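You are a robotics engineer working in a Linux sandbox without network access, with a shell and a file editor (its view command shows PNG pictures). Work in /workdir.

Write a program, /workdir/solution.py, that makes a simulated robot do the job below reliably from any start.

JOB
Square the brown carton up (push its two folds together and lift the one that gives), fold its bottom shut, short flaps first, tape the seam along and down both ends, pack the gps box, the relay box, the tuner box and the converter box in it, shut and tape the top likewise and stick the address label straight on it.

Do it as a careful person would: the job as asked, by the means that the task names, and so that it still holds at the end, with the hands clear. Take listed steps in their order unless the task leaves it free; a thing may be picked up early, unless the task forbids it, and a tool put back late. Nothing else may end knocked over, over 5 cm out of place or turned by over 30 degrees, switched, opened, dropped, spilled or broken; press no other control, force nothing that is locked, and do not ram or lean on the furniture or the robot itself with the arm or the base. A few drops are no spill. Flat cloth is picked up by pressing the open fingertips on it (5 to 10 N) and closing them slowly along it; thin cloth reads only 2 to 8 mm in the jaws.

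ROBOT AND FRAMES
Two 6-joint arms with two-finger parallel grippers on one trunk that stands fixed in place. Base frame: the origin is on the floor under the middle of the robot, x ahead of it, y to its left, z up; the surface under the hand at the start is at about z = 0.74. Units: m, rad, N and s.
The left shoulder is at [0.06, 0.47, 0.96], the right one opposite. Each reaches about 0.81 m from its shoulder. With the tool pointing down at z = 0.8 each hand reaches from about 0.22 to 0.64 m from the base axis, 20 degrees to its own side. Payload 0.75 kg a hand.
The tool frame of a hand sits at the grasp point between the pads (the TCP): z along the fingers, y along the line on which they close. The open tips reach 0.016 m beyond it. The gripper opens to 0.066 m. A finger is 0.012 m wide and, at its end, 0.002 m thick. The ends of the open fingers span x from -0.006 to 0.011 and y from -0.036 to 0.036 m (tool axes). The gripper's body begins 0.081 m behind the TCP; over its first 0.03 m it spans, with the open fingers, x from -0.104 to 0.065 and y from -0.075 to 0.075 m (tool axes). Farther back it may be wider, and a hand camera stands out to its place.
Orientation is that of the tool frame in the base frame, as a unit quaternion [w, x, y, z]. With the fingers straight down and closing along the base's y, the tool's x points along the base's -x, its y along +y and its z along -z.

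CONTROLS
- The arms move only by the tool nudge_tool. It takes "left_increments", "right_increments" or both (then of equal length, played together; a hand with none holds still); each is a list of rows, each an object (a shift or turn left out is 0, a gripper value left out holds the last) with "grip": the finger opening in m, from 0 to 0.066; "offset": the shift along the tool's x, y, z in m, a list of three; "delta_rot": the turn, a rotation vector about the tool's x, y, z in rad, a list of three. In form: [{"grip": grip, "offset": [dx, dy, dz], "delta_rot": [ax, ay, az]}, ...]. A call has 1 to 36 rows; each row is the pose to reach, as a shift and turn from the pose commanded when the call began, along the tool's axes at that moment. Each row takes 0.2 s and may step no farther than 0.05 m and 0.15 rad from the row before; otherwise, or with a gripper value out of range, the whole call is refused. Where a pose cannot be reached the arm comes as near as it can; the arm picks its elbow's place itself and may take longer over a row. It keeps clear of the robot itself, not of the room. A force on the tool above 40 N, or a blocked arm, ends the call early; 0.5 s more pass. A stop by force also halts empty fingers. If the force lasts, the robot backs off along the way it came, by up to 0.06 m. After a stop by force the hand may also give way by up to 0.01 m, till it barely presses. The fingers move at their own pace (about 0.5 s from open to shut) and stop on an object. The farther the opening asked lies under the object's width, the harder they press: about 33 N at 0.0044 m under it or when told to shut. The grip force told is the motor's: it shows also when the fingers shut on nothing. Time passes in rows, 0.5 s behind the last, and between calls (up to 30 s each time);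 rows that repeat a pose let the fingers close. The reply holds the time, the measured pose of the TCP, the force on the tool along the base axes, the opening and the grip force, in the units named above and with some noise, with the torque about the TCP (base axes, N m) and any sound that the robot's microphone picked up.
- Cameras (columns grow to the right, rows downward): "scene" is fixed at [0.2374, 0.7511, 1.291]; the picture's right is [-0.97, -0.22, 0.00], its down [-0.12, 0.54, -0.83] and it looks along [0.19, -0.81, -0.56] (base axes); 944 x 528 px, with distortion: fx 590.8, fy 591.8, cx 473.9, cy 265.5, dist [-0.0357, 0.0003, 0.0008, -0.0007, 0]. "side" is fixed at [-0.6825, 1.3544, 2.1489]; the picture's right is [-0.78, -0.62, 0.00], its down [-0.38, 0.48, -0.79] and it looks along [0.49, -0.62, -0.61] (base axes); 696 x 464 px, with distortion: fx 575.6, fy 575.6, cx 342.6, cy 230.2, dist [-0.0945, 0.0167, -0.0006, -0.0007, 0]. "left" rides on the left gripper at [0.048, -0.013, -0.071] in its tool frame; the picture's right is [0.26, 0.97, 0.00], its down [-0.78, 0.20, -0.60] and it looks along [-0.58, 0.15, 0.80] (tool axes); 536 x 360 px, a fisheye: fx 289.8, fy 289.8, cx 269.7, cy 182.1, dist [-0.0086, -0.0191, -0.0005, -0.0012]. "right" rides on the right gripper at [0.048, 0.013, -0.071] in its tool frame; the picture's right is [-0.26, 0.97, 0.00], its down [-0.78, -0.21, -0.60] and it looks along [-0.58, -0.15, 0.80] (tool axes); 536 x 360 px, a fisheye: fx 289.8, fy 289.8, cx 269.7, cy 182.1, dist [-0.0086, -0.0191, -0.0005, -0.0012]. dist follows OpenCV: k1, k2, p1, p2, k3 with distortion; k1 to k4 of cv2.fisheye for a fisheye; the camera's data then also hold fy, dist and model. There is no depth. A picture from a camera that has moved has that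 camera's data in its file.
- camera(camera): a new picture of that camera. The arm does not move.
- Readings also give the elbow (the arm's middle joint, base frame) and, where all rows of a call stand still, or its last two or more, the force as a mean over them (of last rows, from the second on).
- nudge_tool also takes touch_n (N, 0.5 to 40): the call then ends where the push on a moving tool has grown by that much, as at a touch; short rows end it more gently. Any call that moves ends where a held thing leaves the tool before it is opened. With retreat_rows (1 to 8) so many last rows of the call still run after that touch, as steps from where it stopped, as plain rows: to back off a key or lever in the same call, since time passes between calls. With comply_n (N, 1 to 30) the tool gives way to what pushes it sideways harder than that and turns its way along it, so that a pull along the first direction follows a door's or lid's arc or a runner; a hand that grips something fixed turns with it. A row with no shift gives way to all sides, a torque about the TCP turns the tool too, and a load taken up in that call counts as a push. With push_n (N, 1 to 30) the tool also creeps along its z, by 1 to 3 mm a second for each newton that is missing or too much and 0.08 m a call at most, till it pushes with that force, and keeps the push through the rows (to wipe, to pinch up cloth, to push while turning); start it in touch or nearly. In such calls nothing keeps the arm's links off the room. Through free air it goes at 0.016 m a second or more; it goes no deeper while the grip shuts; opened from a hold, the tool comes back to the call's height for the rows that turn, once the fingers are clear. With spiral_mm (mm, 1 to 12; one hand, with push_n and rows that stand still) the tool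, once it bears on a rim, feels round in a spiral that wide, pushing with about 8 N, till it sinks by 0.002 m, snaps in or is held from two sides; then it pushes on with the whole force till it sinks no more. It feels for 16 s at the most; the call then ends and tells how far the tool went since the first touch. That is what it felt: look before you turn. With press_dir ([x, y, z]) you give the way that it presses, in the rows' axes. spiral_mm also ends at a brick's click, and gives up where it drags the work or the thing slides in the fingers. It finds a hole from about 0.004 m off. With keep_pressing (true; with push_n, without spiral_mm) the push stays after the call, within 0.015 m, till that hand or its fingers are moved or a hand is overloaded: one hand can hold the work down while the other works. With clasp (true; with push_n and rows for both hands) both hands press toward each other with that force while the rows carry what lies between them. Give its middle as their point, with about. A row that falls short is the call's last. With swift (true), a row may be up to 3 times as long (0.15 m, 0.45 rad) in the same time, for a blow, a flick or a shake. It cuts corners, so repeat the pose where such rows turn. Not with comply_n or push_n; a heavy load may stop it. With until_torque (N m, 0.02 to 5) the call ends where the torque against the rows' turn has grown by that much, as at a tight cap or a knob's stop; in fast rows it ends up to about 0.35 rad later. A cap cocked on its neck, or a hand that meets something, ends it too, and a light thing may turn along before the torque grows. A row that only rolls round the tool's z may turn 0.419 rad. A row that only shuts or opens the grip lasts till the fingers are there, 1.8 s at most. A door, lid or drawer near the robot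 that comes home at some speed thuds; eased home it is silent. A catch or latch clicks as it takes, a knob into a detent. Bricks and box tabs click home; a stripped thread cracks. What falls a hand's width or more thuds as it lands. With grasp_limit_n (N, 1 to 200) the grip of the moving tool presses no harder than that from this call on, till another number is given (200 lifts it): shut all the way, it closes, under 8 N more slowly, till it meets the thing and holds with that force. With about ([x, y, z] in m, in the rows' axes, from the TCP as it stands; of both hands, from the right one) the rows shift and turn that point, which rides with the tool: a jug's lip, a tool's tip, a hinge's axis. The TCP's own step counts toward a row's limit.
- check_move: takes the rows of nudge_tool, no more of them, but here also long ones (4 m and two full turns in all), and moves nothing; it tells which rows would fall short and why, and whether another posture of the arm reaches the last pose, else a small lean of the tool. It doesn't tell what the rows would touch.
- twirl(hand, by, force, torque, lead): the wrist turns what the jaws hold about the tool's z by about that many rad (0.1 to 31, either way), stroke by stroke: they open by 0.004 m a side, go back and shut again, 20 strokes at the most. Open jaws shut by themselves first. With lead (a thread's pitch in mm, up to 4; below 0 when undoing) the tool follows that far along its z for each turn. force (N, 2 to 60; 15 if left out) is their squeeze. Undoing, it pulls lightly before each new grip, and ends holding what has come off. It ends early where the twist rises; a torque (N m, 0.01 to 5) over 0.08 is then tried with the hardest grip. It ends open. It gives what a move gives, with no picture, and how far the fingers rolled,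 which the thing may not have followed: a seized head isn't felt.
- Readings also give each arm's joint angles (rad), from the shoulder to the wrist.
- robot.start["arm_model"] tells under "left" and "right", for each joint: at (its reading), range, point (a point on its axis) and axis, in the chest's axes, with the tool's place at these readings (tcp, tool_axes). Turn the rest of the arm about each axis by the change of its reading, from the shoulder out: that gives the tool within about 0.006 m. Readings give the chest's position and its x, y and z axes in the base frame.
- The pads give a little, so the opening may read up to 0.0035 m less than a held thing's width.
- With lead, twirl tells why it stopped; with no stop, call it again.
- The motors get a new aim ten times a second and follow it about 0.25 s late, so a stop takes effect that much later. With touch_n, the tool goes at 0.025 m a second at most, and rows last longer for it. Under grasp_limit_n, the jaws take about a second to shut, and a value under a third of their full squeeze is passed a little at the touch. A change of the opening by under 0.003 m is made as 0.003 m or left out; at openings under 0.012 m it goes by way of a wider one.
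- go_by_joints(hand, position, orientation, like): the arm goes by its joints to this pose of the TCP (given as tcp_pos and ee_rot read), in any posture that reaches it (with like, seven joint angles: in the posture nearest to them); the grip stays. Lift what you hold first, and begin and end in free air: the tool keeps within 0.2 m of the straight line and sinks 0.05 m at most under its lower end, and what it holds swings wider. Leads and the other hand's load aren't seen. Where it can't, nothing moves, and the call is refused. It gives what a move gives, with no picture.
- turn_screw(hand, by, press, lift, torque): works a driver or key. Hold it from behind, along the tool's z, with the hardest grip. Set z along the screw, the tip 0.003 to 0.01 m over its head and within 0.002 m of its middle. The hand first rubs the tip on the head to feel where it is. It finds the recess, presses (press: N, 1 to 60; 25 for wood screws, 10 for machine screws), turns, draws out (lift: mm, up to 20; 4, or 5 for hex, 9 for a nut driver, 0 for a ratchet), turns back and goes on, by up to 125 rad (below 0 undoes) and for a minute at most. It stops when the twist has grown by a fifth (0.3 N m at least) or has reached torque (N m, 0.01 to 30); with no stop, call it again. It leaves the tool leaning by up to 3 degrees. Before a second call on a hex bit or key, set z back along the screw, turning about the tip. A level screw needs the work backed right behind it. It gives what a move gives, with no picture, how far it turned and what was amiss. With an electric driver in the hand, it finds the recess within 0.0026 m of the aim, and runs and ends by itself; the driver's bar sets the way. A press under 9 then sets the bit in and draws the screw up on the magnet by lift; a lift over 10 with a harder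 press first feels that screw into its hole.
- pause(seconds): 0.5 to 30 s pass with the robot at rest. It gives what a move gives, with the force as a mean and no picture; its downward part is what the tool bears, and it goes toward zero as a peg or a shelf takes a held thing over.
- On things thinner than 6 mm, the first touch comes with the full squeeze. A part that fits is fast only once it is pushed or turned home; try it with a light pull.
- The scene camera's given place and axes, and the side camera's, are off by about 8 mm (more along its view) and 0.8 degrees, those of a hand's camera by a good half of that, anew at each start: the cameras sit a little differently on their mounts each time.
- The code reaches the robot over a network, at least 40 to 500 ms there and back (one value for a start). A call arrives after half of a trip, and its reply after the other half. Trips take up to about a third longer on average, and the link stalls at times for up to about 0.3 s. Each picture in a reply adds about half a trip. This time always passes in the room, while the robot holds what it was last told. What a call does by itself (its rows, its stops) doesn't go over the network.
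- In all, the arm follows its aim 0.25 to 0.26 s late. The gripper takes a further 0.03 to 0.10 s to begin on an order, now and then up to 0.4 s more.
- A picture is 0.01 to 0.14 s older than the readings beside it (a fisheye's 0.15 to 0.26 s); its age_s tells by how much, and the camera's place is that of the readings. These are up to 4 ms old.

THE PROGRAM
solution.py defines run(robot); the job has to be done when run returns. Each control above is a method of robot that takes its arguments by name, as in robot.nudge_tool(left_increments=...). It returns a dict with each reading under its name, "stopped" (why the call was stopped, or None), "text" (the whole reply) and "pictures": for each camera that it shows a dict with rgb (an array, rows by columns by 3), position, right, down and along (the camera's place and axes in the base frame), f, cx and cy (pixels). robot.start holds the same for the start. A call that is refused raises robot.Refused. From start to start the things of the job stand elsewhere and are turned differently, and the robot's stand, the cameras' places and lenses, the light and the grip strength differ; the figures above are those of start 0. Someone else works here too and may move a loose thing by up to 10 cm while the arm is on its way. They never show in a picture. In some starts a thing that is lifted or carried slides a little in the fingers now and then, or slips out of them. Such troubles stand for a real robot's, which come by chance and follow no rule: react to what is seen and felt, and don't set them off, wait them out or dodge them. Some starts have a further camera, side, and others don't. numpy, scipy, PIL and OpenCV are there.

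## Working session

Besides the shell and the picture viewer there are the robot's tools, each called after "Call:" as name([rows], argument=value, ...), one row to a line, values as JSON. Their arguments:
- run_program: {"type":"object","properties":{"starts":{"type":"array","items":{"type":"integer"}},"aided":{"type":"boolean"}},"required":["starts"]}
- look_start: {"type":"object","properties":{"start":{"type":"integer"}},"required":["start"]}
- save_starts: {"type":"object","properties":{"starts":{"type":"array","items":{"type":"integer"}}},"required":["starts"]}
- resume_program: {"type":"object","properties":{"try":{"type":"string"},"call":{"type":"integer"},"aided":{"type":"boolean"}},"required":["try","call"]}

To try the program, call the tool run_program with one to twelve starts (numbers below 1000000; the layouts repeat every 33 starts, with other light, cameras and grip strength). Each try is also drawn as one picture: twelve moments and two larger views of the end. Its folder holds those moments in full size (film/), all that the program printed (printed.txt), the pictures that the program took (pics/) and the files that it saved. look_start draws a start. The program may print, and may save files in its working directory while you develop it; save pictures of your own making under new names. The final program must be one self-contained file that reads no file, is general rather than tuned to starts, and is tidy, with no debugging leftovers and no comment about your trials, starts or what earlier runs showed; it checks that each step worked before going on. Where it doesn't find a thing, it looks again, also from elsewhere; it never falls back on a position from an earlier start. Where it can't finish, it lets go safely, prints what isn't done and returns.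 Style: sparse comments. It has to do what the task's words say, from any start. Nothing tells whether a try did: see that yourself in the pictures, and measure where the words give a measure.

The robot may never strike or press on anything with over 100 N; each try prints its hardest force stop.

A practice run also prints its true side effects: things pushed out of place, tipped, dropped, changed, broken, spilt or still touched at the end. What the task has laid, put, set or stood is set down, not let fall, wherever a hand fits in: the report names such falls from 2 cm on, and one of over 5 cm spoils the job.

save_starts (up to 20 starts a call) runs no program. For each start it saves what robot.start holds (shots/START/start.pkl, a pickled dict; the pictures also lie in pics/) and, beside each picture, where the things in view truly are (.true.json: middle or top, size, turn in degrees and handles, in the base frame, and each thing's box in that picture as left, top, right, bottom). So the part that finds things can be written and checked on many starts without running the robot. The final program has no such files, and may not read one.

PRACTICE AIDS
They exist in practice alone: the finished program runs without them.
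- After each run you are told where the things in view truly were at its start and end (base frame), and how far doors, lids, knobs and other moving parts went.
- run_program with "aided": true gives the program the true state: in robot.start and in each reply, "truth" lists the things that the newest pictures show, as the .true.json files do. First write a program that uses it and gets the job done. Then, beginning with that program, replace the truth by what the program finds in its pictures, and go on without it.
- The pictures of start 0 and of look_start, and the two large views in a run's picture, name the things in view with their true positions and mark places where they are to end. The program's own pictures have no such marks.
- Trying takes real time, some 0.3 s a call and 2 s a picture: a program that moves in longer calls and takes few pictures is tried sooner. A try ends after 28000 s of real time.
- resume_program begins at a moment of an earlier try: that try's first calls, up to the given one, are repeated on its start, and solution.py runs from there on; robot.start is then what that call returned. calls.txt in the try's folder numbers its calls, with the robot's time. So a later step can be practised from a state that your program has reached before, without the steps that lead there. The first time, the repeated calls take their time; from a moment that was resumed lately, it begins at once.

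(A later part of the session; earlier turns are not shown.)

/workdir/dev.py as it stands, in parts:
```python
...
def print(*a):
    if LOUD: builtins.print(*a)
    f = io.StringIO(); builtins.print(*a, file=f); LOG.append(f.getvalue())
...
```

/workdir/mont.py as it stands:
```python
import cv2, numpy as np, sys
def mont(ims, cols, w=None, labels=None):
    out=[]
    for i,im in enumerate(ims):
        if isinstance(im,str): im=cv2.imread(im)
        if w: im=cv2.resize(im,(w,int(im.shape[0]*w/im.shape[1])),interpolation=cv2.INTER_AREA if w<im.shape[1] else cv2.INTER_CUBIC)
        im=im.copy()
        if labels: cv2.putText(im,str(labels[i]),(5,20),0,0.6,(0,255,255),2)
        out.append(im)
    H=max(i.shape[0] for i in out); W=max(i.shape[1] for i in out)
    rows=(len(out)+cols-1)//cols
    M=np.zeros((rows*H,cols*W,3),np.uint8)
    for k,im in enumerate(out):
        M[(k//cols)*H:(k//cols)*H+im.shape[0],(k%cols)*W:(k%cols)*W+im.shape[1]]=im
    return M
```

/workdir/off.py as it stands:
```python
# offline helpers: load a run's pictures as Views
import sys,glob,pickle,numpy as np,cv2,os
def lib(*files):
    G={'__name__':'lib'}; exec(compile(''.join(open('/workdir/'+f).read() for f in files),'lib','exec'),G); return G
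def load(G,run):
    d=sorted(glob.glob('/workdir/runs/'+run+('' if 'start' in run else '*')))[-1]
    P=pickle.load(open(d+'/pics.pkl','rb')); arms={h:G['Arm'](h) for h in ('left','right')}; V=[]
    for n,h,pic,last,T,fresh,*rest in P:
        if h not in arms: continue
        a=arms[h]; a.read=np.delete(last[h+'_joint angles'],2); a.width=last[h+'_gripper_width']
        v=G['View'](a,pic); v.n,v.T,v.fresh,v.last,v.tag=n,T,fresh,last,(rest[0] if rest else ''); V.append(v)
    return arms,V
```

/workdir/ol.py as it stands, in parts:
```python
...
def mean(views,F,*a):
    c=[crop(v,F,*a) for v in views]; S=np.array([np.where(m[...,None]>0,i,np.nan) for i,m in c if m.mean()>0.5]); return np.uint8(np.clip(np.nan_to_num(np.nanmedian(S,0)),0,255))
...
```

```bash
cd /workdir; python3 - <<'E'
import glob,cv2
from mont import mont
fs=[]
for s in range(101,112):
    f=sorted(glob.glob('runs/150_start%d/pics/*.png'%s))
    fs.append(f[-5])
fs.append('runs/150_start100/pics/523_left.png')
cv2.imwrite('/tmp/m1.png',mont(fs,4,400,[f.split('/')[1][-3:]+' '+f.split('/')[-1][:-4] for f in fs]))
fs=[]
for s in range(101,112):
    f=sorted(glob.glob('runs/150_start%d/pics/*.png'%s))
    fs+=f[-2:]
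cv2.imwrite('/tmp/m2.png',mont(fs,4,440,[f.split('/')[1][-3:]+' '+f.split('/')[-1][:-4] for f in fs]))
E
cat aid.py | head -45; cat ol.py | head -40; cat cal.py | head -30
```

```text
FINDS = []
DRY = {}
def now(n): return TRUTH.get('brown carton ' + n, {}).get('now', 0)
def true_carton():
    t = TRUTH['brown carton']; c = t['centre']; s = -0.075 * cos(now('left wall'))
    F = pose((c[0], c[1], TABLE), Rz(wrap(t['yaw'] + 90, 180)))
    if t['tilt'] < 30: return ('flat carton', F) if now('left wall') < 45 else ('tube', F @ pose((0.1255, s, 0)))
    if t['tilt'] > 150: return 'lying carton', F @ pose((0.0545, s, 0))
    end, first, x = ('bottom', 'upturned carton', 0.0768) if c[2] > 0.83 else ('top', 'open carton', -0.0768)
    a = lambda *w: min(now('%s %s flap' % (k, end)) for k in w)
    return 'shut ' + end if a('front', 'back') > 75 else 'tucked ' + end if a('left', 'right') > 75 else first, F @ pose((x, s, 0))
def true_gun():
    t = TRUTH['red tape gun']; R = Rz(heading(vec(*t['centre']) - t['handles'][0]) - 10.25); return pose(t['centre'] - R @ vec(-0.141, 0.05, 0), R)
def true_thing(name):
    if name in BOXES: t = TRUTH[name]; return name, pose((*t['centre'][:2], t['foot_top_z'][0]), Rz(t['yaw'] + (0 if name == 'gps box' else 90)))
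    if name == 'tray': t = TRUTH['black order tray']; return name, pose((*t['centre'][:2], TABLE), Rz(t['yaw']))
    if name == 'label': t = TRUTH['address label']; return name, pose(t['centre'], Rz(t['yaw'] + 90))
    return (name, true_gun()) if name == 'tape gun' else true_carton()
_find, _fit, _held, _look = find, fit, find_held, look
FITS = []
def fit(*a): FITS.append(_fit(*a)); return FITS[-1]
def find(views, hopes, reach=0.13, turn=35):
    first = next(iter(hopes))
    if DRY: return first, (true_thing(first)[1] if len(views) > 6 else hopes[first])
    FITS.clear(); name, F = _find(views, hopes, reach, turn); true = None
    o = '   find %s: %s' % (first, 'NONE' if not name else 'ok' if name == first else name.upper()) + ''.join(' (%.0f %s)' % (f.score, ' '.join('%.2f' % s for s in f.support).replace('0.', '.')) for f in FITS)
    try:
        true = true_thing(first); D = inv(true[1]) @ (F if name else FITS[0].pose); e = np.r_[D[:3, 3] * 1000, wrap(heading(D[:3, 0]), 180)]
        o += ' err %d,%d,%d %.1f' % (*e[:3].round(), e[3]) + ('' if true[0].replace('shut', 'taped') == (name or '').replace('shut', 'taped') else ' TRULY ' + true[0]) + (' FAR' if norm(e[:2]) > 15 else '')
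    except KeyError: pass
    print(o); FINDS.append(('find', list(views), (hopes, reach, turn), (name, F), true, dict(TRUTH))); return name, F
def find_held(view, held):
    if DRY: return GRASP
    views = [view]; H = _held(view, held); D = GRASP @ inv(H)
    print('   held %.1f r%.1f,%.1f' % (D[2, 3] * 1000, *np.degrees(rotvec(D[:3, :3])[:2])), FITS[-1].support.round(2)); FINDS.append(('held', views, (held,), H, None, dict(TRUTH))); return H
def gs(b, tag, rim):
    if DRY: return
    if not any(t['name'] == 'red tape gun' for t in b.robot.fresh): print('T', tag, b.reply.get('heard', '')); return
    B = shifted(true_carton()[1], UP * rim); t = TRUTH['brown carton']
    G = gun_truth((b.right.at @ inv(b.held))[:3, :3], 1); L = inv(B) @ G; D = inv(b.right.at @ inv(GRASP)) @ G; f = B[:3, :3].T @ b.right.force
    print('T', tag, '%d,%d,%d' % tuple((L[:3, 3] * 1000).round()), 'r%d,%d,%d' % tuple(np.degrees(rotvec(D[:3, :3])).round()), 'x%d' % (D[0, 3] * 1000), 'F%d,%d' % tuple(f[1:].round()),
          '' if t['tilt'] in (89, 90) else 't%d' % t['tilt'], 'w%.1f' % (b.right.width * 1000), b.reply.get('heard', ''))
def box_show(name):
    if TRUTH: t = TRUTH[name]; print('   at', (apply(inv(true_carton()[1]), t['centre']) * 1000).round(), t['yaw'], t['tilt'])
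import off,sys,glob,builtins,time
G=off.lib('core.py','dev.py','see.py','cal.py','fit.py','model.py','job.py'); globals().update({k:v for k,v in G.items() if k[:2]!='__'}); print=builtins.print
st=pickle.load(open('shots/1/start.pkl','rb'))
def nominal(h):
    a=Arm(h); a.read=np.delete(st[h+'_joint angles'],2); a.width=0.066; View(a,st['pictures'][h]); return a.mount
def finds(r):
    F=loads(open('runs/%s/finds.pkl'%r,'rb').read())
    for f in F:
        for v in f[1]:
            if not hasattr(v,'free'): v.free=v.unblocked()
    return F
def ortho(v,z=0.74,x=(0.2,0.8),y=(-0.55,0.55),res=0.001):
    X,Y=np.meshgrid(np.arange(x[1],x[0],-res),np.arange(y[1],y[0],-res),indexing='ij'); p=v.project(np.dstack([X,Y,X*0+z])).astype(np.float32)
    return cv2.remap(v.rgb,p,None,cv2.INTER_CUBIC),cv2.remap(v.free,p,None,cv2.INTER_NEAREST)
def sheet(ims,cols,name='v/a.png'):
    ims=list(ims)+[ims[0]*0]*(-len(ims)%cols); cv2.imwrite(name,np.vstack([np.hstack(ims[i:i+cols]) for i in range(0,len(ims),cols)])[...,::-1])
def draw(v,shape,F,col=(0,255,255),im=None,k=1):
    im=cv2.resize(v.rgb,None,fx=k,fy=k,interpolation=cv2.INTER_CUBIC) if im is None else im
    eye=(inv(F)@v.frame)[:3,3]; E=shape.edges; ok=unhidden(E.reshape(-1,3),np.array(shape.faces),eye).reshape(-1,2).all(1)
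    P=(v.project(apply(F,E[ok]))+0.5)*k-0.5
    for a,c in P: m=(a+c)/2; d=(c-a)*0.2; cv2.line(im,((m-d)*16).astype(int).tolist(),((m+d)*16).astype(int).tolist(),col,1,cv2.LINE_AA,4)
    for n,S in shape.spots.items():
        for p in (v.project(apply(F,S[unhidden(S,np.array(shape.faces),eye)]))+0.5)*k-0.5: cv2.circle(im,p.astype(int).tolist(),1,(255,0,255),-1)
    return im
def err(T,F): D=inv(T)@F; return np.r_[D[:3,3]*1000,wrap(heading(D[:3,0]),180)].round(1)

def crop(v,F,z,x,y,res):
    X,Y=np.meshgrid(np.arange(x[1],x[0],-res),np.arange(y[1],y[0],-res),indexing='ij'); p=v.project(apply(F,np.dstack([X,Y,X*0+z]))).astype(np.float32)
    return cv2.remap(v.rgb,p,None,cv2.INTER_CUBIC).astype(float),cv2.remap(v.free,p,None,cv2.INTER_NEAREST)
def mean(views,F,*a):
    c=[crop(v,F,*a) for v in views]; S=np.array([np.where(m[...,None]>0,i,np.nan) for i,m in c if m.mean()>0.5]); return np.uint8(np.clip(np.nan_to_num(np.nanmedian(S,0)),0,255))
import warnings; warnings.simplefilter('ignore')
def tbox(T,name): t=T[name+' box']; return pose((*t['centre'][:2],t['foot_top_z'][0]),Rz(t['yaw']+(0 if name=='gps' else 90)))
def cartons(r):
    taped_=False
    for i,f in enumerate(finds(r)):
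        if f[0]=='held': taped_=True
        if f[0]!='carton' or len(f[1])>6: continue
        s=f[3][0].replace('half shut','tucked')
        if not s.startswith('shut'): taped_=False


# ------------------------------------------------------------- calibration

# Joint angles, the same for both arms, from which the table is seen in many attitudes.
SURVEY = [(0.69, 0.47, 1.0, 0.1, 1.83, 0.53), (0.8, 0.11, 1.45, 0.37, 1.32, 0.76), (0.95, -0.17, 2.25, -0.67, 0.9, 0.41),
          (0.8, 0.23, 1.28, -0.11, 1.43, 1.76), (0.57, 0.38, 1.15, 0.69, 1.23, 2.26), (-0.16, -0.17, 2.24, 1.14, 1.23, 0.73),
          (0.62, 0.22, 1.86, 1.36, 0.6, 1.23), (1.14, 0.04, 2.24, 1.62, -0.77, 1.04), (0.13, -0.15, 1.95, 0.02, 1.47, 0.13),
          (0.49, 0.15, 1.49, 0.08, 1.65, 0.49)]
# The spread of an arm's joint offsets, of its foot's shift and of its camera's shift and turn.
SPREAD = np.repeat([0.02, 0.05, 0.001, 0.005, 0.01], 3)


def features(view):
    grey = cv2.cvtColor(view.rgb, cv2.COLOR_RGB2GRAY)
    grey = np.clip(grey * (190 / np.percentile(grey, 90)), 0, 255).astype(np.uint8)
    points, looks = cv2.SIFT_create(1500, contrastThreshold=0.012).detectAndCompute(grey, view.free)
    if len(points) < 2:
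        return np.zeros((2, 3)), np.zeros((2, 128), np.float32)
    return view.rays(vec(*(p.pt for p in points))), np.sqrt(looks / looks.sum(1, keepdims=True))


def matches(views):
    """Rays that meet the same point: the two views' numbers, and the ray in each."""
    found, pairs = [features(v) for v in views], []
    for i, j in combinations(range(len(views)), 2):
        alike = found[i][1] @ found[j][1].T
        rows, best = np.arange(len(alike)), alike.argmax(1)
        first, mutual = alike[rows, best], alike.argmax(0)[best] == rows
        alike[rows, best] = 0
```

View /tmp/m1.png

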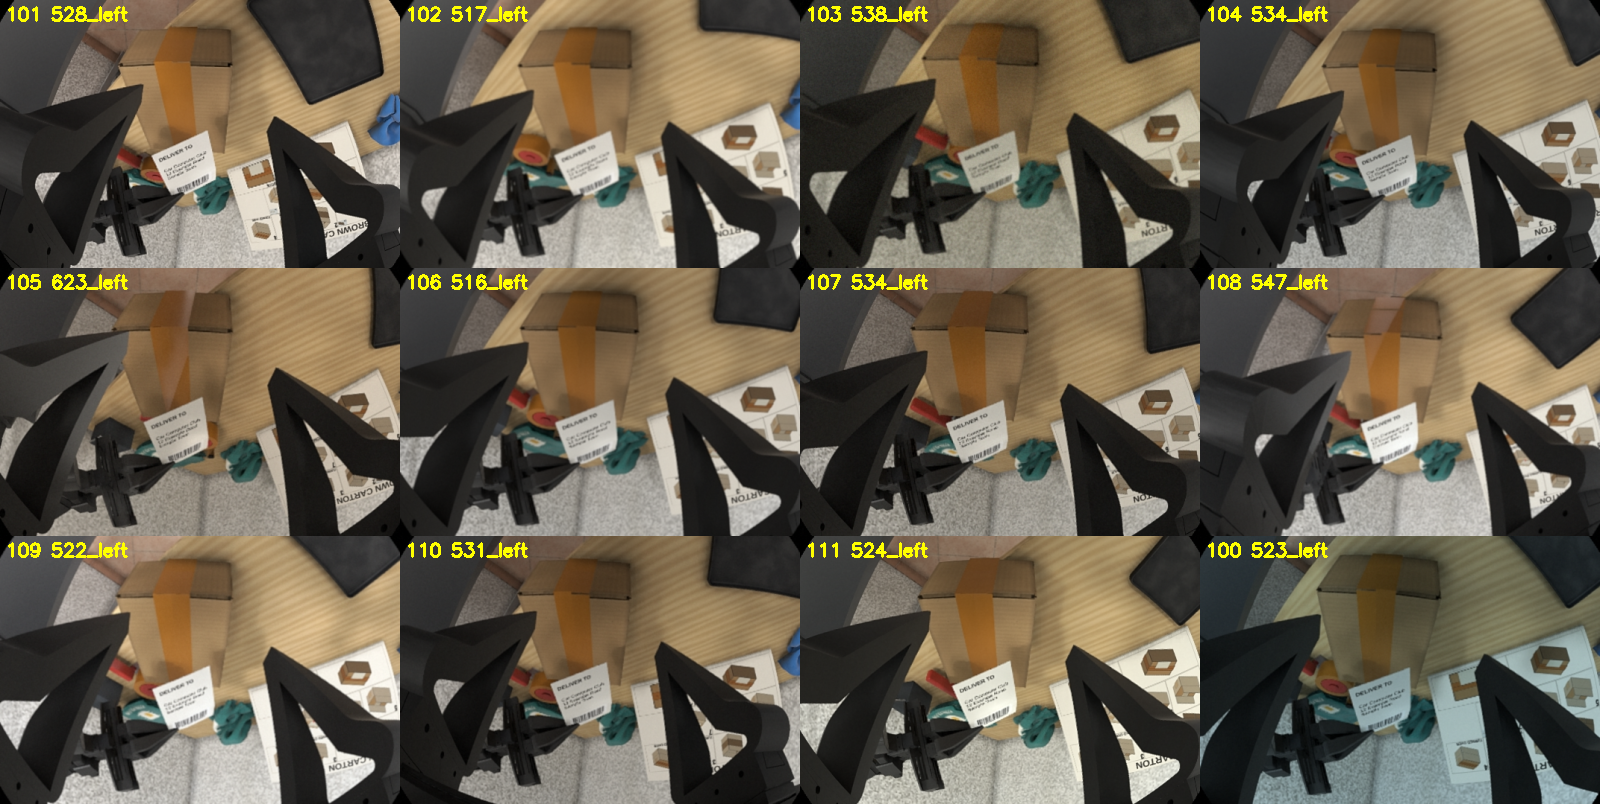

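View /tmp/m2.png

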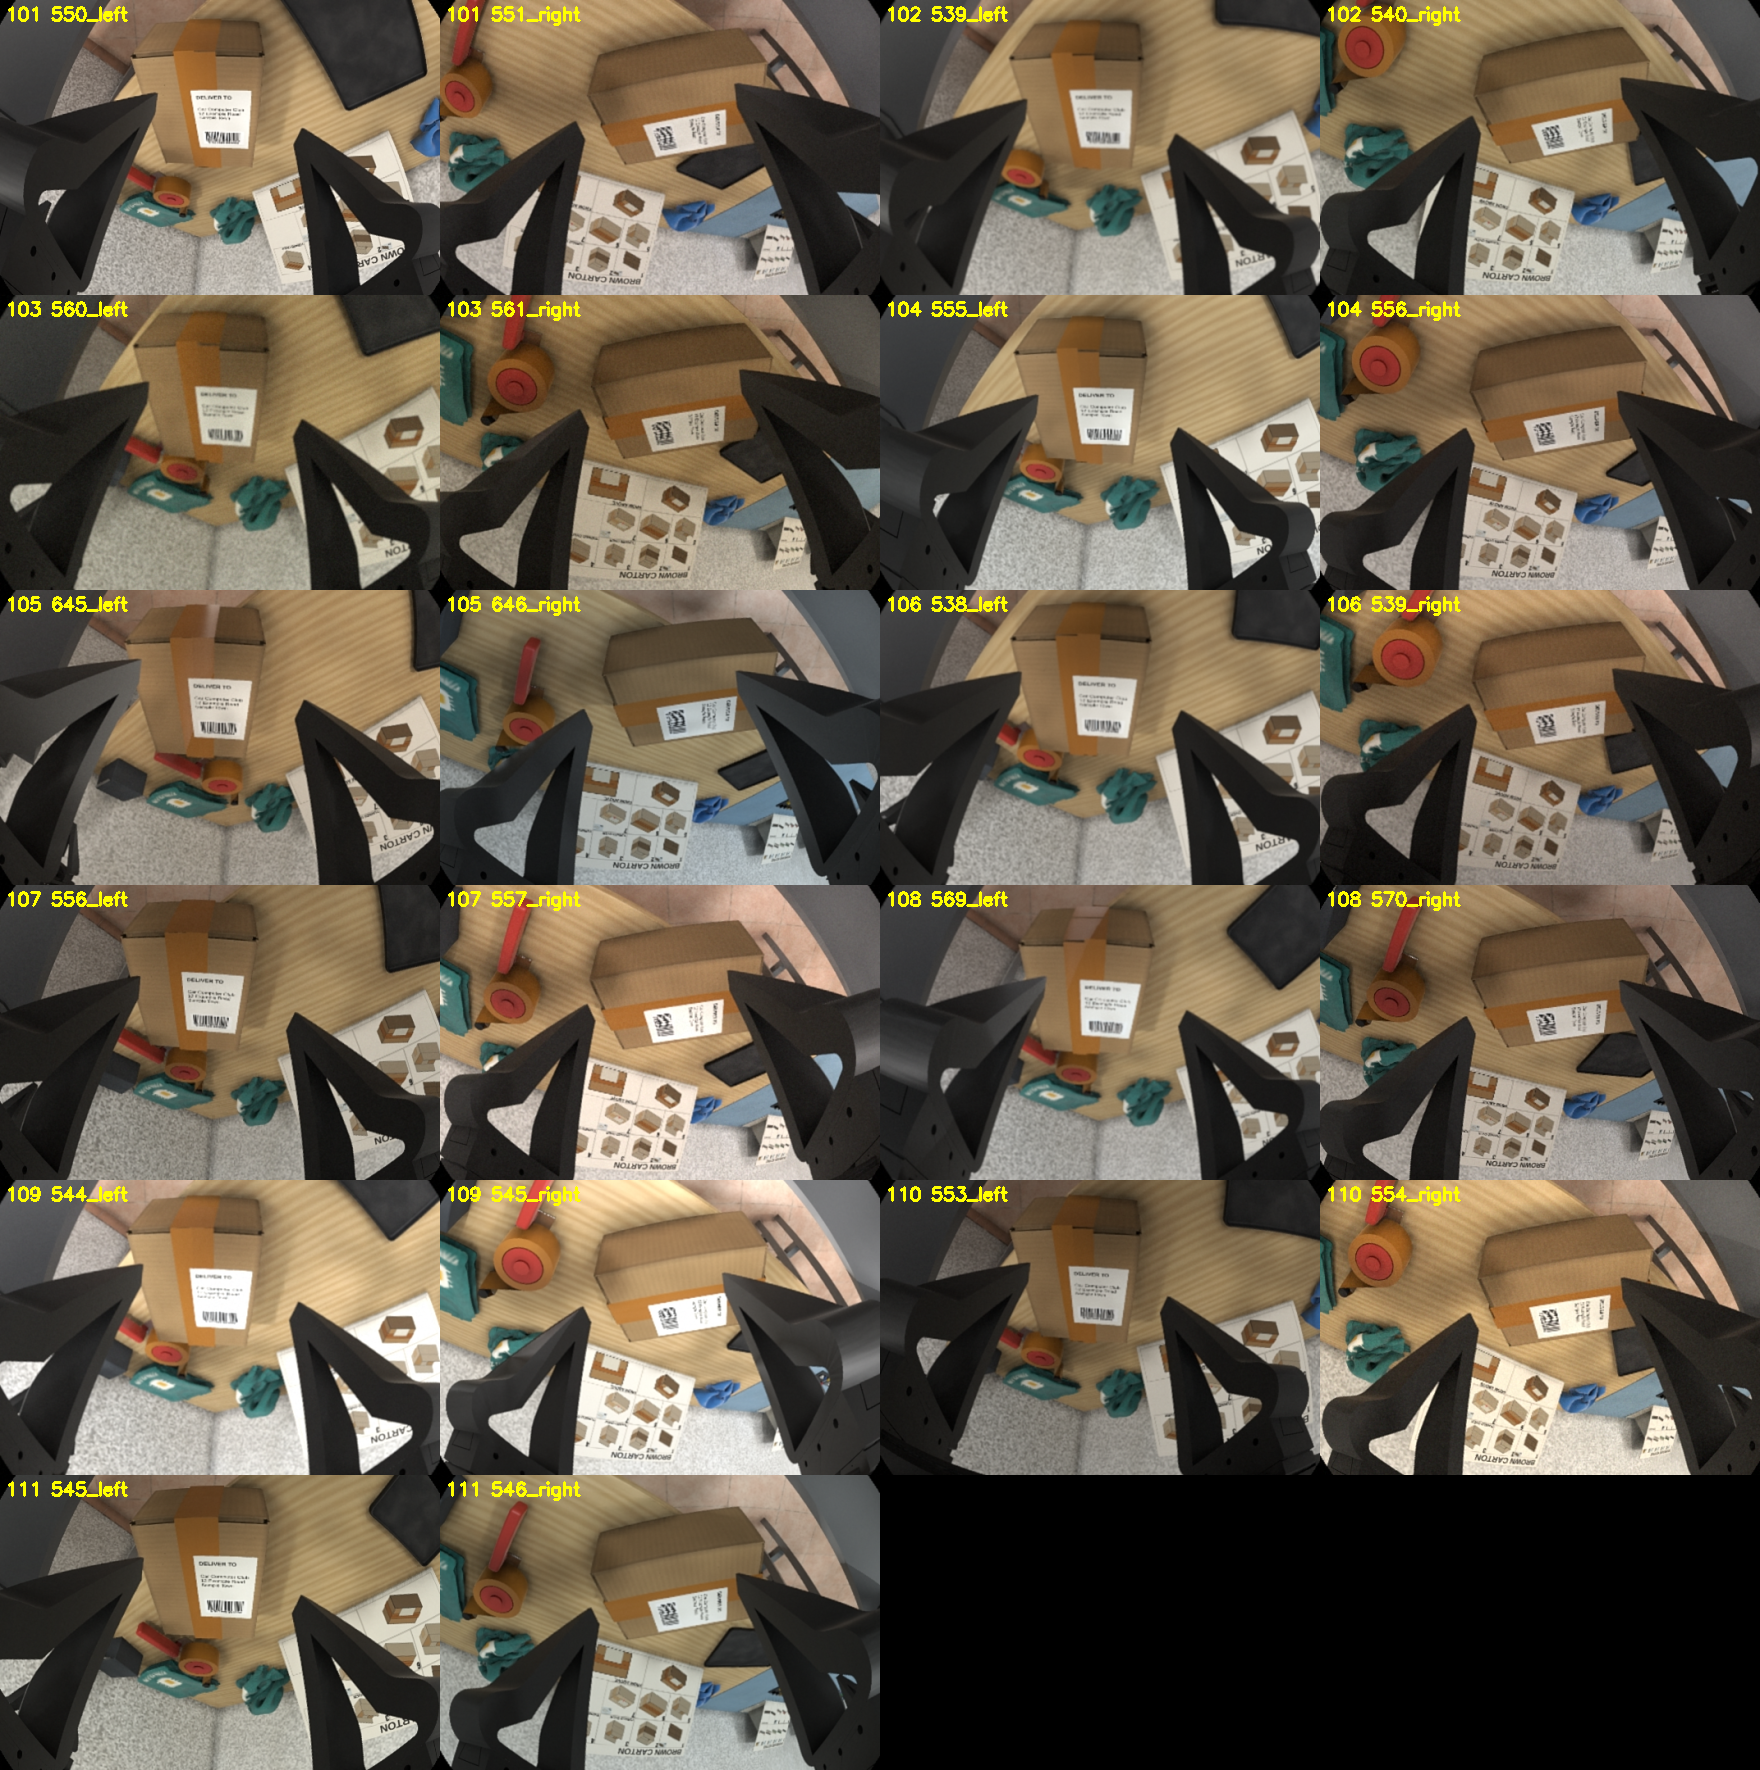

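```bash
cd /workdir; sed -n 30,80p cal.py; cat > /tmp/wb.py <<'E'
import glob,cv2,numpy as np
def L(c): return -np.diff(np.log(c))
for r in sorted(glob.glob('runs/150_*'))+sorted(glob.glob('runs/144_*')):
    o=r[5:]
    for h in ('left','right'):
        f=sorted(glob.glob(r+'/pics/*_%s.png'%h))[:11]
        P=np.concatenate([cv2.GaussianBlur(cv2.imread(x)[...,::-1].astype(np.float32),(0,0),1.5)[::3,::3].reshape(-1,3) for x in f])
        P=P[P.max(1)<250]
        lo=P.min(1)
        a=np.median(P[lo>np.percentile(lo,97)],0); b=np.median(P[lo>np.percentile(lo,90)],0); g=P.mean(0)
        o+='  |%s top3 %5.2f %5.2f top10 %5.2f %5.2f grey %5.2f %5.2f'%(h[0],*L(a),*L(b),*L(g))
    print(o)
im=cv2.imread('runs/150_start100/pics/523_left.png')[...,::-1].astype(float)
c=np.median(im[183:190,255:275].reshape(-1,3),0); print(c,L(c), np.percentile(im.max(2),90))
E
python3 /tmp/wb.py
```

```text
        alike[rows, best] = 0
        keep = mutual & (1 - first < 0.7 * (1 - alike.max(1)))
        u, v, A, B = found[i][0][keep], found[j][0][best[keep]], views[i].frame, views[j].frame
        keep = np.abs(np.cross(u @ A[:3, :3].T, v @ B[:3, :3].T) @ unit(A[:3, 3] - B[:3, 3])) < 0.15
        u, v = u[keep], v[keep]
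        if len(u) >= 12:
            keep = cv2.findEssentialMat(u[:, :2] / u[:, 2:], v[:, :2] / v[:, 2:], np.eye(3), cv2.RANSAC, 0.999, 0.005)[1]
            keep = np.flatnonzero(keep)
            if len(keep) >= 12:
                pairs += [(i, j, u[k], v[k]) for k in keep[::1 + len(keep) // 80]]
    return [np.array(column) for column in zip(*pairs)]


def calibrate(arms, views):
    """Sets each arm's offsets so that matched rays meet. Returns how many then do."""
    pairs = matches(views)
    if not pairs:
        return 0
    I, J, U, V = pairs
    mounts = [arm.mount for arm in arms]

    def misses(x):
        for arm, mount, p in zip(arms, mounts, x.reshape(2, -1) * SPREAD):
            arm.offsets, arm.shift, arm.mount = p[:6], p[6:9], mount @ pose(p[9:12], rot(p[12:]))
        T = np.array([view.frame for view in views])
        u, v = np.einsum("nij,nj->ni", T[I, :3, :3], U), np.einsum("nij,nj->ni", T[J, :3, :3], V)
        base = T[I, :3, 3] - T[J, :3, 3]
        nu, nv = np.cross(u, base), np.cross(v, base)
        return views[0].f[0] * (nu * v).sum(1) / np.sqrt((nu * nu + nv * nv).sum(1) + 1e-12)
    x = np.zeros(2 * len(SPREAD))
    for scale in (16, 12, 8, 5, 3, 2, 1, 0.7, 0.7, 0.7):
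        miss = misses(x)
        slope = np.column_stack([(misses(x + d) - miss) / 1e-3 for d in 1e-3 * np.eye(len(x))])
        weighted = slope.T * 0.2 / (scale ** 2 + miss ** 2)
        x -= np.linalg.solve(weighted @ slope + np.eye(len(x)), weighted @ miss + x)
    return int((np.abs(misses(x)) < 1).sum())


def look(b, *hands):
    """Pictures taken at rest."""
    b.take(b.robot.pause(seconds=0.5))
    return [View(b.arm[h], b.robot.camera(camera=h)["pictures"][h]) for h in hands]


def survey(b):
    views = []
    for q in SURVEY:
        b.swing(flips=dict.fromkeys(HANDS, np.sign(q[4])),
               **{h: b.arm[h].true_pose(vec(*q)) for h in HANDS})
        views += look(b, *HANDS)
    return views
150_start100  |l top3 -0.13  0.00 top10 -0.12 -0.01 grey -0.07  0.09  |r top3  0.02  0.10 top10  0.03  0.10 grey  0.11  0.23
150_start101  |l top3  0.03  0.06 top10  0.05  0.05 grey  0.09  0.14  |r top3  0.06  0.06 top10  0.09  0.06 grey  0.16  0.20
150_start102  |l top3  0.02  0.06 top10  0.04  0.06 grey  0.09  0.16  |r top3  0.02  0.08 top10  0.04  0.08 grey  0.11  0.22
150_start103  |l top3  0.03  0.12 top10  0.04  0.12 grey  0.10  0.23  |r top3  0.08  0.14 top10  0.08  0.14 grey  0.17  0.28
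150_start104  |l top3  0.00  0.05 top10  0.01  0.05 grey  0.07  0.14  |r top3  0.06  0.07 top10  0.08  0.07 grey  0.16  0.20
150_start105  |l top3  0.05  0.09 top10  0.10  0.10 grey  0.14  0.19  |r top3 -0.03  0.01 top10 -0.01  0.02 grey  0.06  0.13
150_start106  |l top3  0.03  0.06 top10  0.03  0.05 grey  0.09  0.15  |r top3  0.07  0.08 top10  0.08  0.10 grey  0.17  0.22
150_start107  |l top3  0.04  0.08 top10  0.05  0.07 grey  0.11  0.16  |r top3  0.06  0.06 top10  0.08  0.07 grey  0.16  0.18
150_start108  |l top3  0.01  0.03 top10  0.04  0.04 grey  0.09  0.13  |r top3  0.06  0.07 top10  0.06  0.06 grey  0.15  0.18
150_start109  |l top3  0.01  0.02 top10  0.06  0.04 grey  0.09  0.14  |r top3  0.01  0.03 top10  0.04  0.05 grey  0.11  0.17
150_start110  |l top3  0.03  0.06 top10  0.04  0.06 grey  0.09  0.15  |r top3  0.06  0.11 top10  0.07  0.10 grey  0.16  0.24
150_start111  |l top3  0.01  0.07 top10  0.02  0.08 grey  0.08  0.16  |r top3 -0.01  0.06 top10  0.02  0.06 grey  0.08  0.17
144_start64  |l top3  0.04  0.05 top10  0.05  0.06 grey  0.12  0.15  |r top3  0.05  0.07 top10  0.06  0.07 grey  0.14  0.20
144_start65  |l top3  0.02  0.07 top10  0.06  0.08 grey  0.09  0.16  |r top3  0.04  0.09 top10  0.07  0.10 grey  0.13  0.21
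144_start66  |l top3  0.03  0.06 top10  0.04  0.05 grey  0.09  0.15  |r top3  0.03  0.07 top10  0.05  0.07 grey  0.13  0.21
144_start67  |l top3  0.04  0.03 top10  0.05  0.02 grey  0.11  0.11  |r top3 -0.02 -0.01 top10  0.01 -0.01 grey  0.07  0.11
144_start69  |l top3  0.06  0.17 top10  0.08  0.16 grey  0.13  0.27  |r top3  0.06  0.12 top10  0.09  0.13 grey  0.16  0.26
144_start70  |l top3  0.07  0.15 top10  0.08  0.14 grey  0.14  0.25  |r top3  0.03  0.11 top10  0.05  0.12 grey  0.12  0.24
144_start71  |l top3  0.00  0.03 top10  0.01  0.03 grey  0.06  0.12  |r top3  0.00  0.05 top10  0.01  0.05 grey  0.09  0.18
144_start72  |l top3  0.00  0.05 top10  0.04  0.06 grey  0.07  0.14  |r top3 -0.03  0.03 top10  0.01  0.04 grey  0.06  0.15
144_start74  |l top3  0.08  0.09 top10  0.10  0.10 grey  0.15  0.18  |r top3  0.05  0.05 top10  0.07  0.05 grey  0.14  0.17
144_start75  |l top3  0.10  0.13 top10  0.13  0.12 grey  0.19  0.24  |r top3  0.14  0.16 top10  0.16  0.17 grey  0.24  0.30
144_start76  |l top3  0.03  0.07 top10  0.05  0.07 grey  0.10  0.16  |r top3  0.05  0.04 top10  0.07  0.05 grey  0.14  0.17
144_start77  |l top3  0.07  0.11 top10  0.08  0.11 grey  0.13  0.20  |r top3  0.01  0.06 top10  0.03  0.07 grey  0.10  0.19
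[134. 155. 157.] [-0.14558532 -0.01282069] 162.0
```

```bash
cd /workdir; grep -h labelfit runs/14[0-4]_*/printed.txt | awk '{print $2,$3,$4}' | tr '\n' ';' | cut -c1-1500; echo; ls runs/14[0-4]_*/finds.pkl | wc -l; cat off.py; cat dev.py | head -70; nproc
```

```text
34
# offline helpers: load a run's pictures as Views
import sys,glob,pickle,numpy as np,cv2,os
def lib(*files):
    G={'__name__':'lib'}; exec(compile(''.join(open('/workdir/'+f).read() for f in files),'lib','exec'),G); return G
def load(G,run):
    d=sorted(glob.glob('/workdir/runs/'+run+('' if 'start' in run else '*')))[-1]
    P=pickle.load(open(d+'/pics.pkl','rb')); arms={h:G['Arm'](h) for h in ('left','right')}; V=[]
    for n,h,pic,last,T,fresh,*rest in P:
        if h not in arms: continue
        a=arms[h]; a.read=np.delete(last[h+'_joint angles'],2); a.width=last[h+'_gripper_width']
        v=G['View'](a,pic); v.n,v.T,v.fresh,v.last,v.tag=n,T,fresh,last,(rest[0] if rest else ''); V.append(v)
    return arms,V


# ------------------------------------------------------------ development only
import pickle, glob, traceback
np.set_printoptions(precision=4, suppress=True, linewidth=200)
CAL34 = {'left': (vec(1.5, 1.2, -2.2, 15., -17.3, 32.) / 1000, vec(0, 0.0005, 0.0016)),
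         'right': (vec(-1.8, -2.4, -1.8, -12.8, 7.9, 40.7) / 1000, vec(0, 0.002, -0.0016))}
TRUTH = {}
STATES = []
PICS = []
SHOWN = {}


import io
class Pk(pickle.Pickler):
    def persistent_id(s, o): return o.__name__ if isinstance(o, type) and globals().get(o.__name__) is o and o.__module__ == __name__ else None
class Upk(pickle.Unpickler):
    def persistent_load(s, n): return globals()[n]
def dumps(o):
    f = io.BytesIO(); Pk(f, 2).dump(o); return f.getvalue()
def loads(d): return Upk(io.BytesIO(d)).load()


class Spy:
    def __init__(s, robot):
        s.r, s.start, s.Refused, s.n, s.t = robot, robot.start, robot.Refused, 0, 0
        s.note(robot.start)

    def note(s, r):
        for t in r.get('truth', []):
            o = TRUTH.get(t['name'])
            if o and 'shirt' not in t['name'] and 'towel' not in t['name'] and 'cloth' not in t['name'] and 'centre' in t and 'moves' not in t and 'left_tcp_pos' in r and norm(vec(*t['centre']) - o['centre']) > 0.008:
                d = min(norm(vec(*r[h + '_tcp_pos']) - t['centre']) for h in HANDS)
                if abs(t['centre'][2] - o['centre'][2]) < 0.002 and t['centre'][2] < 0.82 and (d > 0.2 or t['name'] != 'brown carton') and not (t['name'].endswith('box') and t['centre'][1] < 0.1): print('MOVED', s.n, t['name'], o['centre'], o['yaw'], t['centre'], t['yaw'], '%.2f' % d)
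            TRUTH[t['name']] = t
        s.fresh = r.get('truth', [])
        s.t = r.get('t', s.t)
        if 'left_tcp_pos' in r: s.last = {k: v for k, v in r.items() if k.startswith(HANDS)}

    def __getattr__(s, k):
        def call(**kw):
            r = getattr(s.r, k)(**kw); s.n += 1; s.note(r)
            if k == 'camera': PICS.append((s.n, kw['camera'], r['pictures'][kw['camera']], s.last, dict(TRUTH), [t['name'] for t in s.fresh]))
            if r.get('stopped'): print('STOP', s.n, k, r['stopped'], [f.name for f in traceback.extract_stack()][-6:-1])
            extra = {k: v for k, v in r.items() if (k not in s.start or k == 'heard') and 'allow a turn' not in k and 'mean' not in k and 'so far' not in k}
            if extra and k == 'nudge_tool' and set(extra) != {'heard'} or 'thud' in str(extra): print('EXTRA', *(v or k for k, v in extra.items()))
            return r
        return call


def short(name):
    return ''.join('k' if w == 'back' else w[0] for w in name.split()[2:])


def show(b, tag='', hands=HANDS):
    o = '%s [%d t%.0f]' % (tag, b.robot.n, b.robot.t)
    for h in hands:
        a = b.arm[h]; o += ' %s%d,%d,%d F%d,%d,%d' % (h[0], *(a.lag * 1000).round(), *a.force.round())
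        if np.abs(a.aim - a.read).max() > 0.15: o += ' dq%s' % (a.aim - a.read).round(2)
    T = sorted(b.robot.fresh, key=lambda t: t['name'])
    w = {short(t['name']): '%s=%.0f' % (short(t['name']), t['now']) for t in T if 'now' in t and short(t['name']) not in ('kw', 'rw')}
    w.update({'c': '%d,%d,%d y%d t%d' % (*np.round(np.array(t['centre']) * 1000), t['yaw'], t['tilt']) for t in T if t['name'] == 'brown carton'})
    print(o, '|', *[v for k, v in w.items() if SHOWN.get(k, k + '=0') != v.replace('-0', '0')]); SHOWN.update({k: v.replace('-0', '0') for k, v in w.items()})
    r = b.robot; b.robot = None; rep = b.reply; b.reply = None; pb = b.put_back; b.put_back = None
    STATES.append((r.n, tag, dumps({k: v for k, v in b.__dict__.items() if k != 'views'}), dict(TRUTH))); b.robot, b.reply, b.put_back = r, rep, pb


def snap(b, *names):
    for n in names: b.robot.camera(camera=n)

2
```

```bash
cd /workdir; grep -l labelfit runs/*/printed.txt | tr '\n' ' '; echo; grep -h labelfit runs/*/printed.txt | cut -c1-70 | head -40; ls runs/14[0-4]_*/finds.pkl | cut -d/ -f2 | tr '\n' ' '; tail -12 runs/144_start75/printed.txt | cut -c1-200; sed -n 70,120p dev.py
```

```text
140_start40 141_start40 141_start45 141_start46 141_start47 141_start48 141_start49 141_start50 141_start51 141_start52 141_start53 142_start54 142_start55 142_start56 142_start57 142_start58 142_start59 142_start60 142_start61 142_start62 142_start63 143_start56 144_start64 144_start65 144_start66 144_start67 144_start69 144_start70 144_start71 144_start72 144_start74 144_start75 144_start76 144_start77 

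def fresh(robot, cls=None):
    b = (cls or Bot)(Spy(robot))
    for h in HANDS: b.arm[h].offsets, b.arm[h].shift = CAL34[h]
    return b


def resumed(robot, run, n, cls=None):
    S = pickle.load(open(sorted(glob.glob('/workdir/runs/%s*/states.pkl' % run))[0], 'rb'))
    STATES.extend(e for e in S if e[0] <= n); e = STATES[-1]; assert e[0] == n, [x[0] for x in S]
    b = object.__new__(cls or Bot); b.__dict__.update(loads(e[2])); TRUTH.update(e[3])
    b.robot = Spy(robot); b.robot.n = n; b.take(b.robot.start) if 'left_tcp_pos' in robot.start else 0; b.reply = robot.start; b.put_back = None
    for a in b.arm.values(): a.push = getattr(a, 'push', NO_PUSH); a.flip = getattr(a, 'flip', 1); a.burden = getattr(a, 'burden', None); a.grip = getattr(a, 'grip', 0 if a.width < 0.03 else OPEN); a.working = getattr(a, 'working', vec(0, 0, TIP))
    return b


import builtins
LOG = []
LOUD = []
def print(*a):
    if LOUD: builtins.print(*a)
    f = io.StringIO(); builtins.print(*a, file=f); LOG.append(f.getvalue())
def safe(f):
    def run(robot):
        try: f(robot)
        except Exception:
            t = traceback.format_exc().splitlines(); print([l.split()[-3] + l.split()[-1] for l in t if 'solution.py' in l], t[-1])
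            if not LOUD: builtins.print(''.join(LOG[-3:]))
        finally: pickle.dump(STATES, open('states.pkl', 'wb')); open('finds.pkl', 'wb').write(dumps(FINDS)); open('log.txt', 'w').write(''.join(LOG))
    return run


def carton_truth():
    t = TRUTH['brown carton']; c = t['centre']
    return pose((c[0], c[1], 0.74), Rz(t['yaw'] + 90))
def upright_truth():
    t = TRUTH['brown carton']; R = Rz(t['yaw'] + 90); lw = TRUTH['brown carton left wall']
    if t['tilt'] < 45 or t['centre'][2] < 0.78: return pose((0.42, -0.06, 0.9165), Rz(22))
    c = t['centre'] + R @ vec(0.0768, -0.075 * cos(lw['now']), 0)
    k = TRUTH['brown carton back wall']['centre']
    return pose((c[0], c[1], t['centre'][2] + 0.0505), R)
def gun_truth(R0, w=1.0):
    from scipy.optimize import least_squares
    GC, GH = vec(-0.141, 0.05, 0), vec(-0.235, 0.033, 0)
    t = TRUTH['red tape gun']; c = vec(*t['centre']); d = c - vec(*t['handles'][0])
    def f(x):
        R = rot(x) @ R0; y = np.radians(t['yaw'])
        return np.r_[(R @ (GC - GH) - d) / 0.096, w * (np.arccos(np.clip(R[2, 2], -1, 1)) - np.radians(t['tilt'])), w * 0.3 * (R[1, 0] * np.cos(y) - R[0, 0] * np.sin(y)) * np.hypot(R[0, 0], R[1, 0]), 0.01 * x]
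    R = rot(least_squares(f, np.zeros(3) + 0.01).x) @ R0
    return pose(c - R @ GC, R)
```

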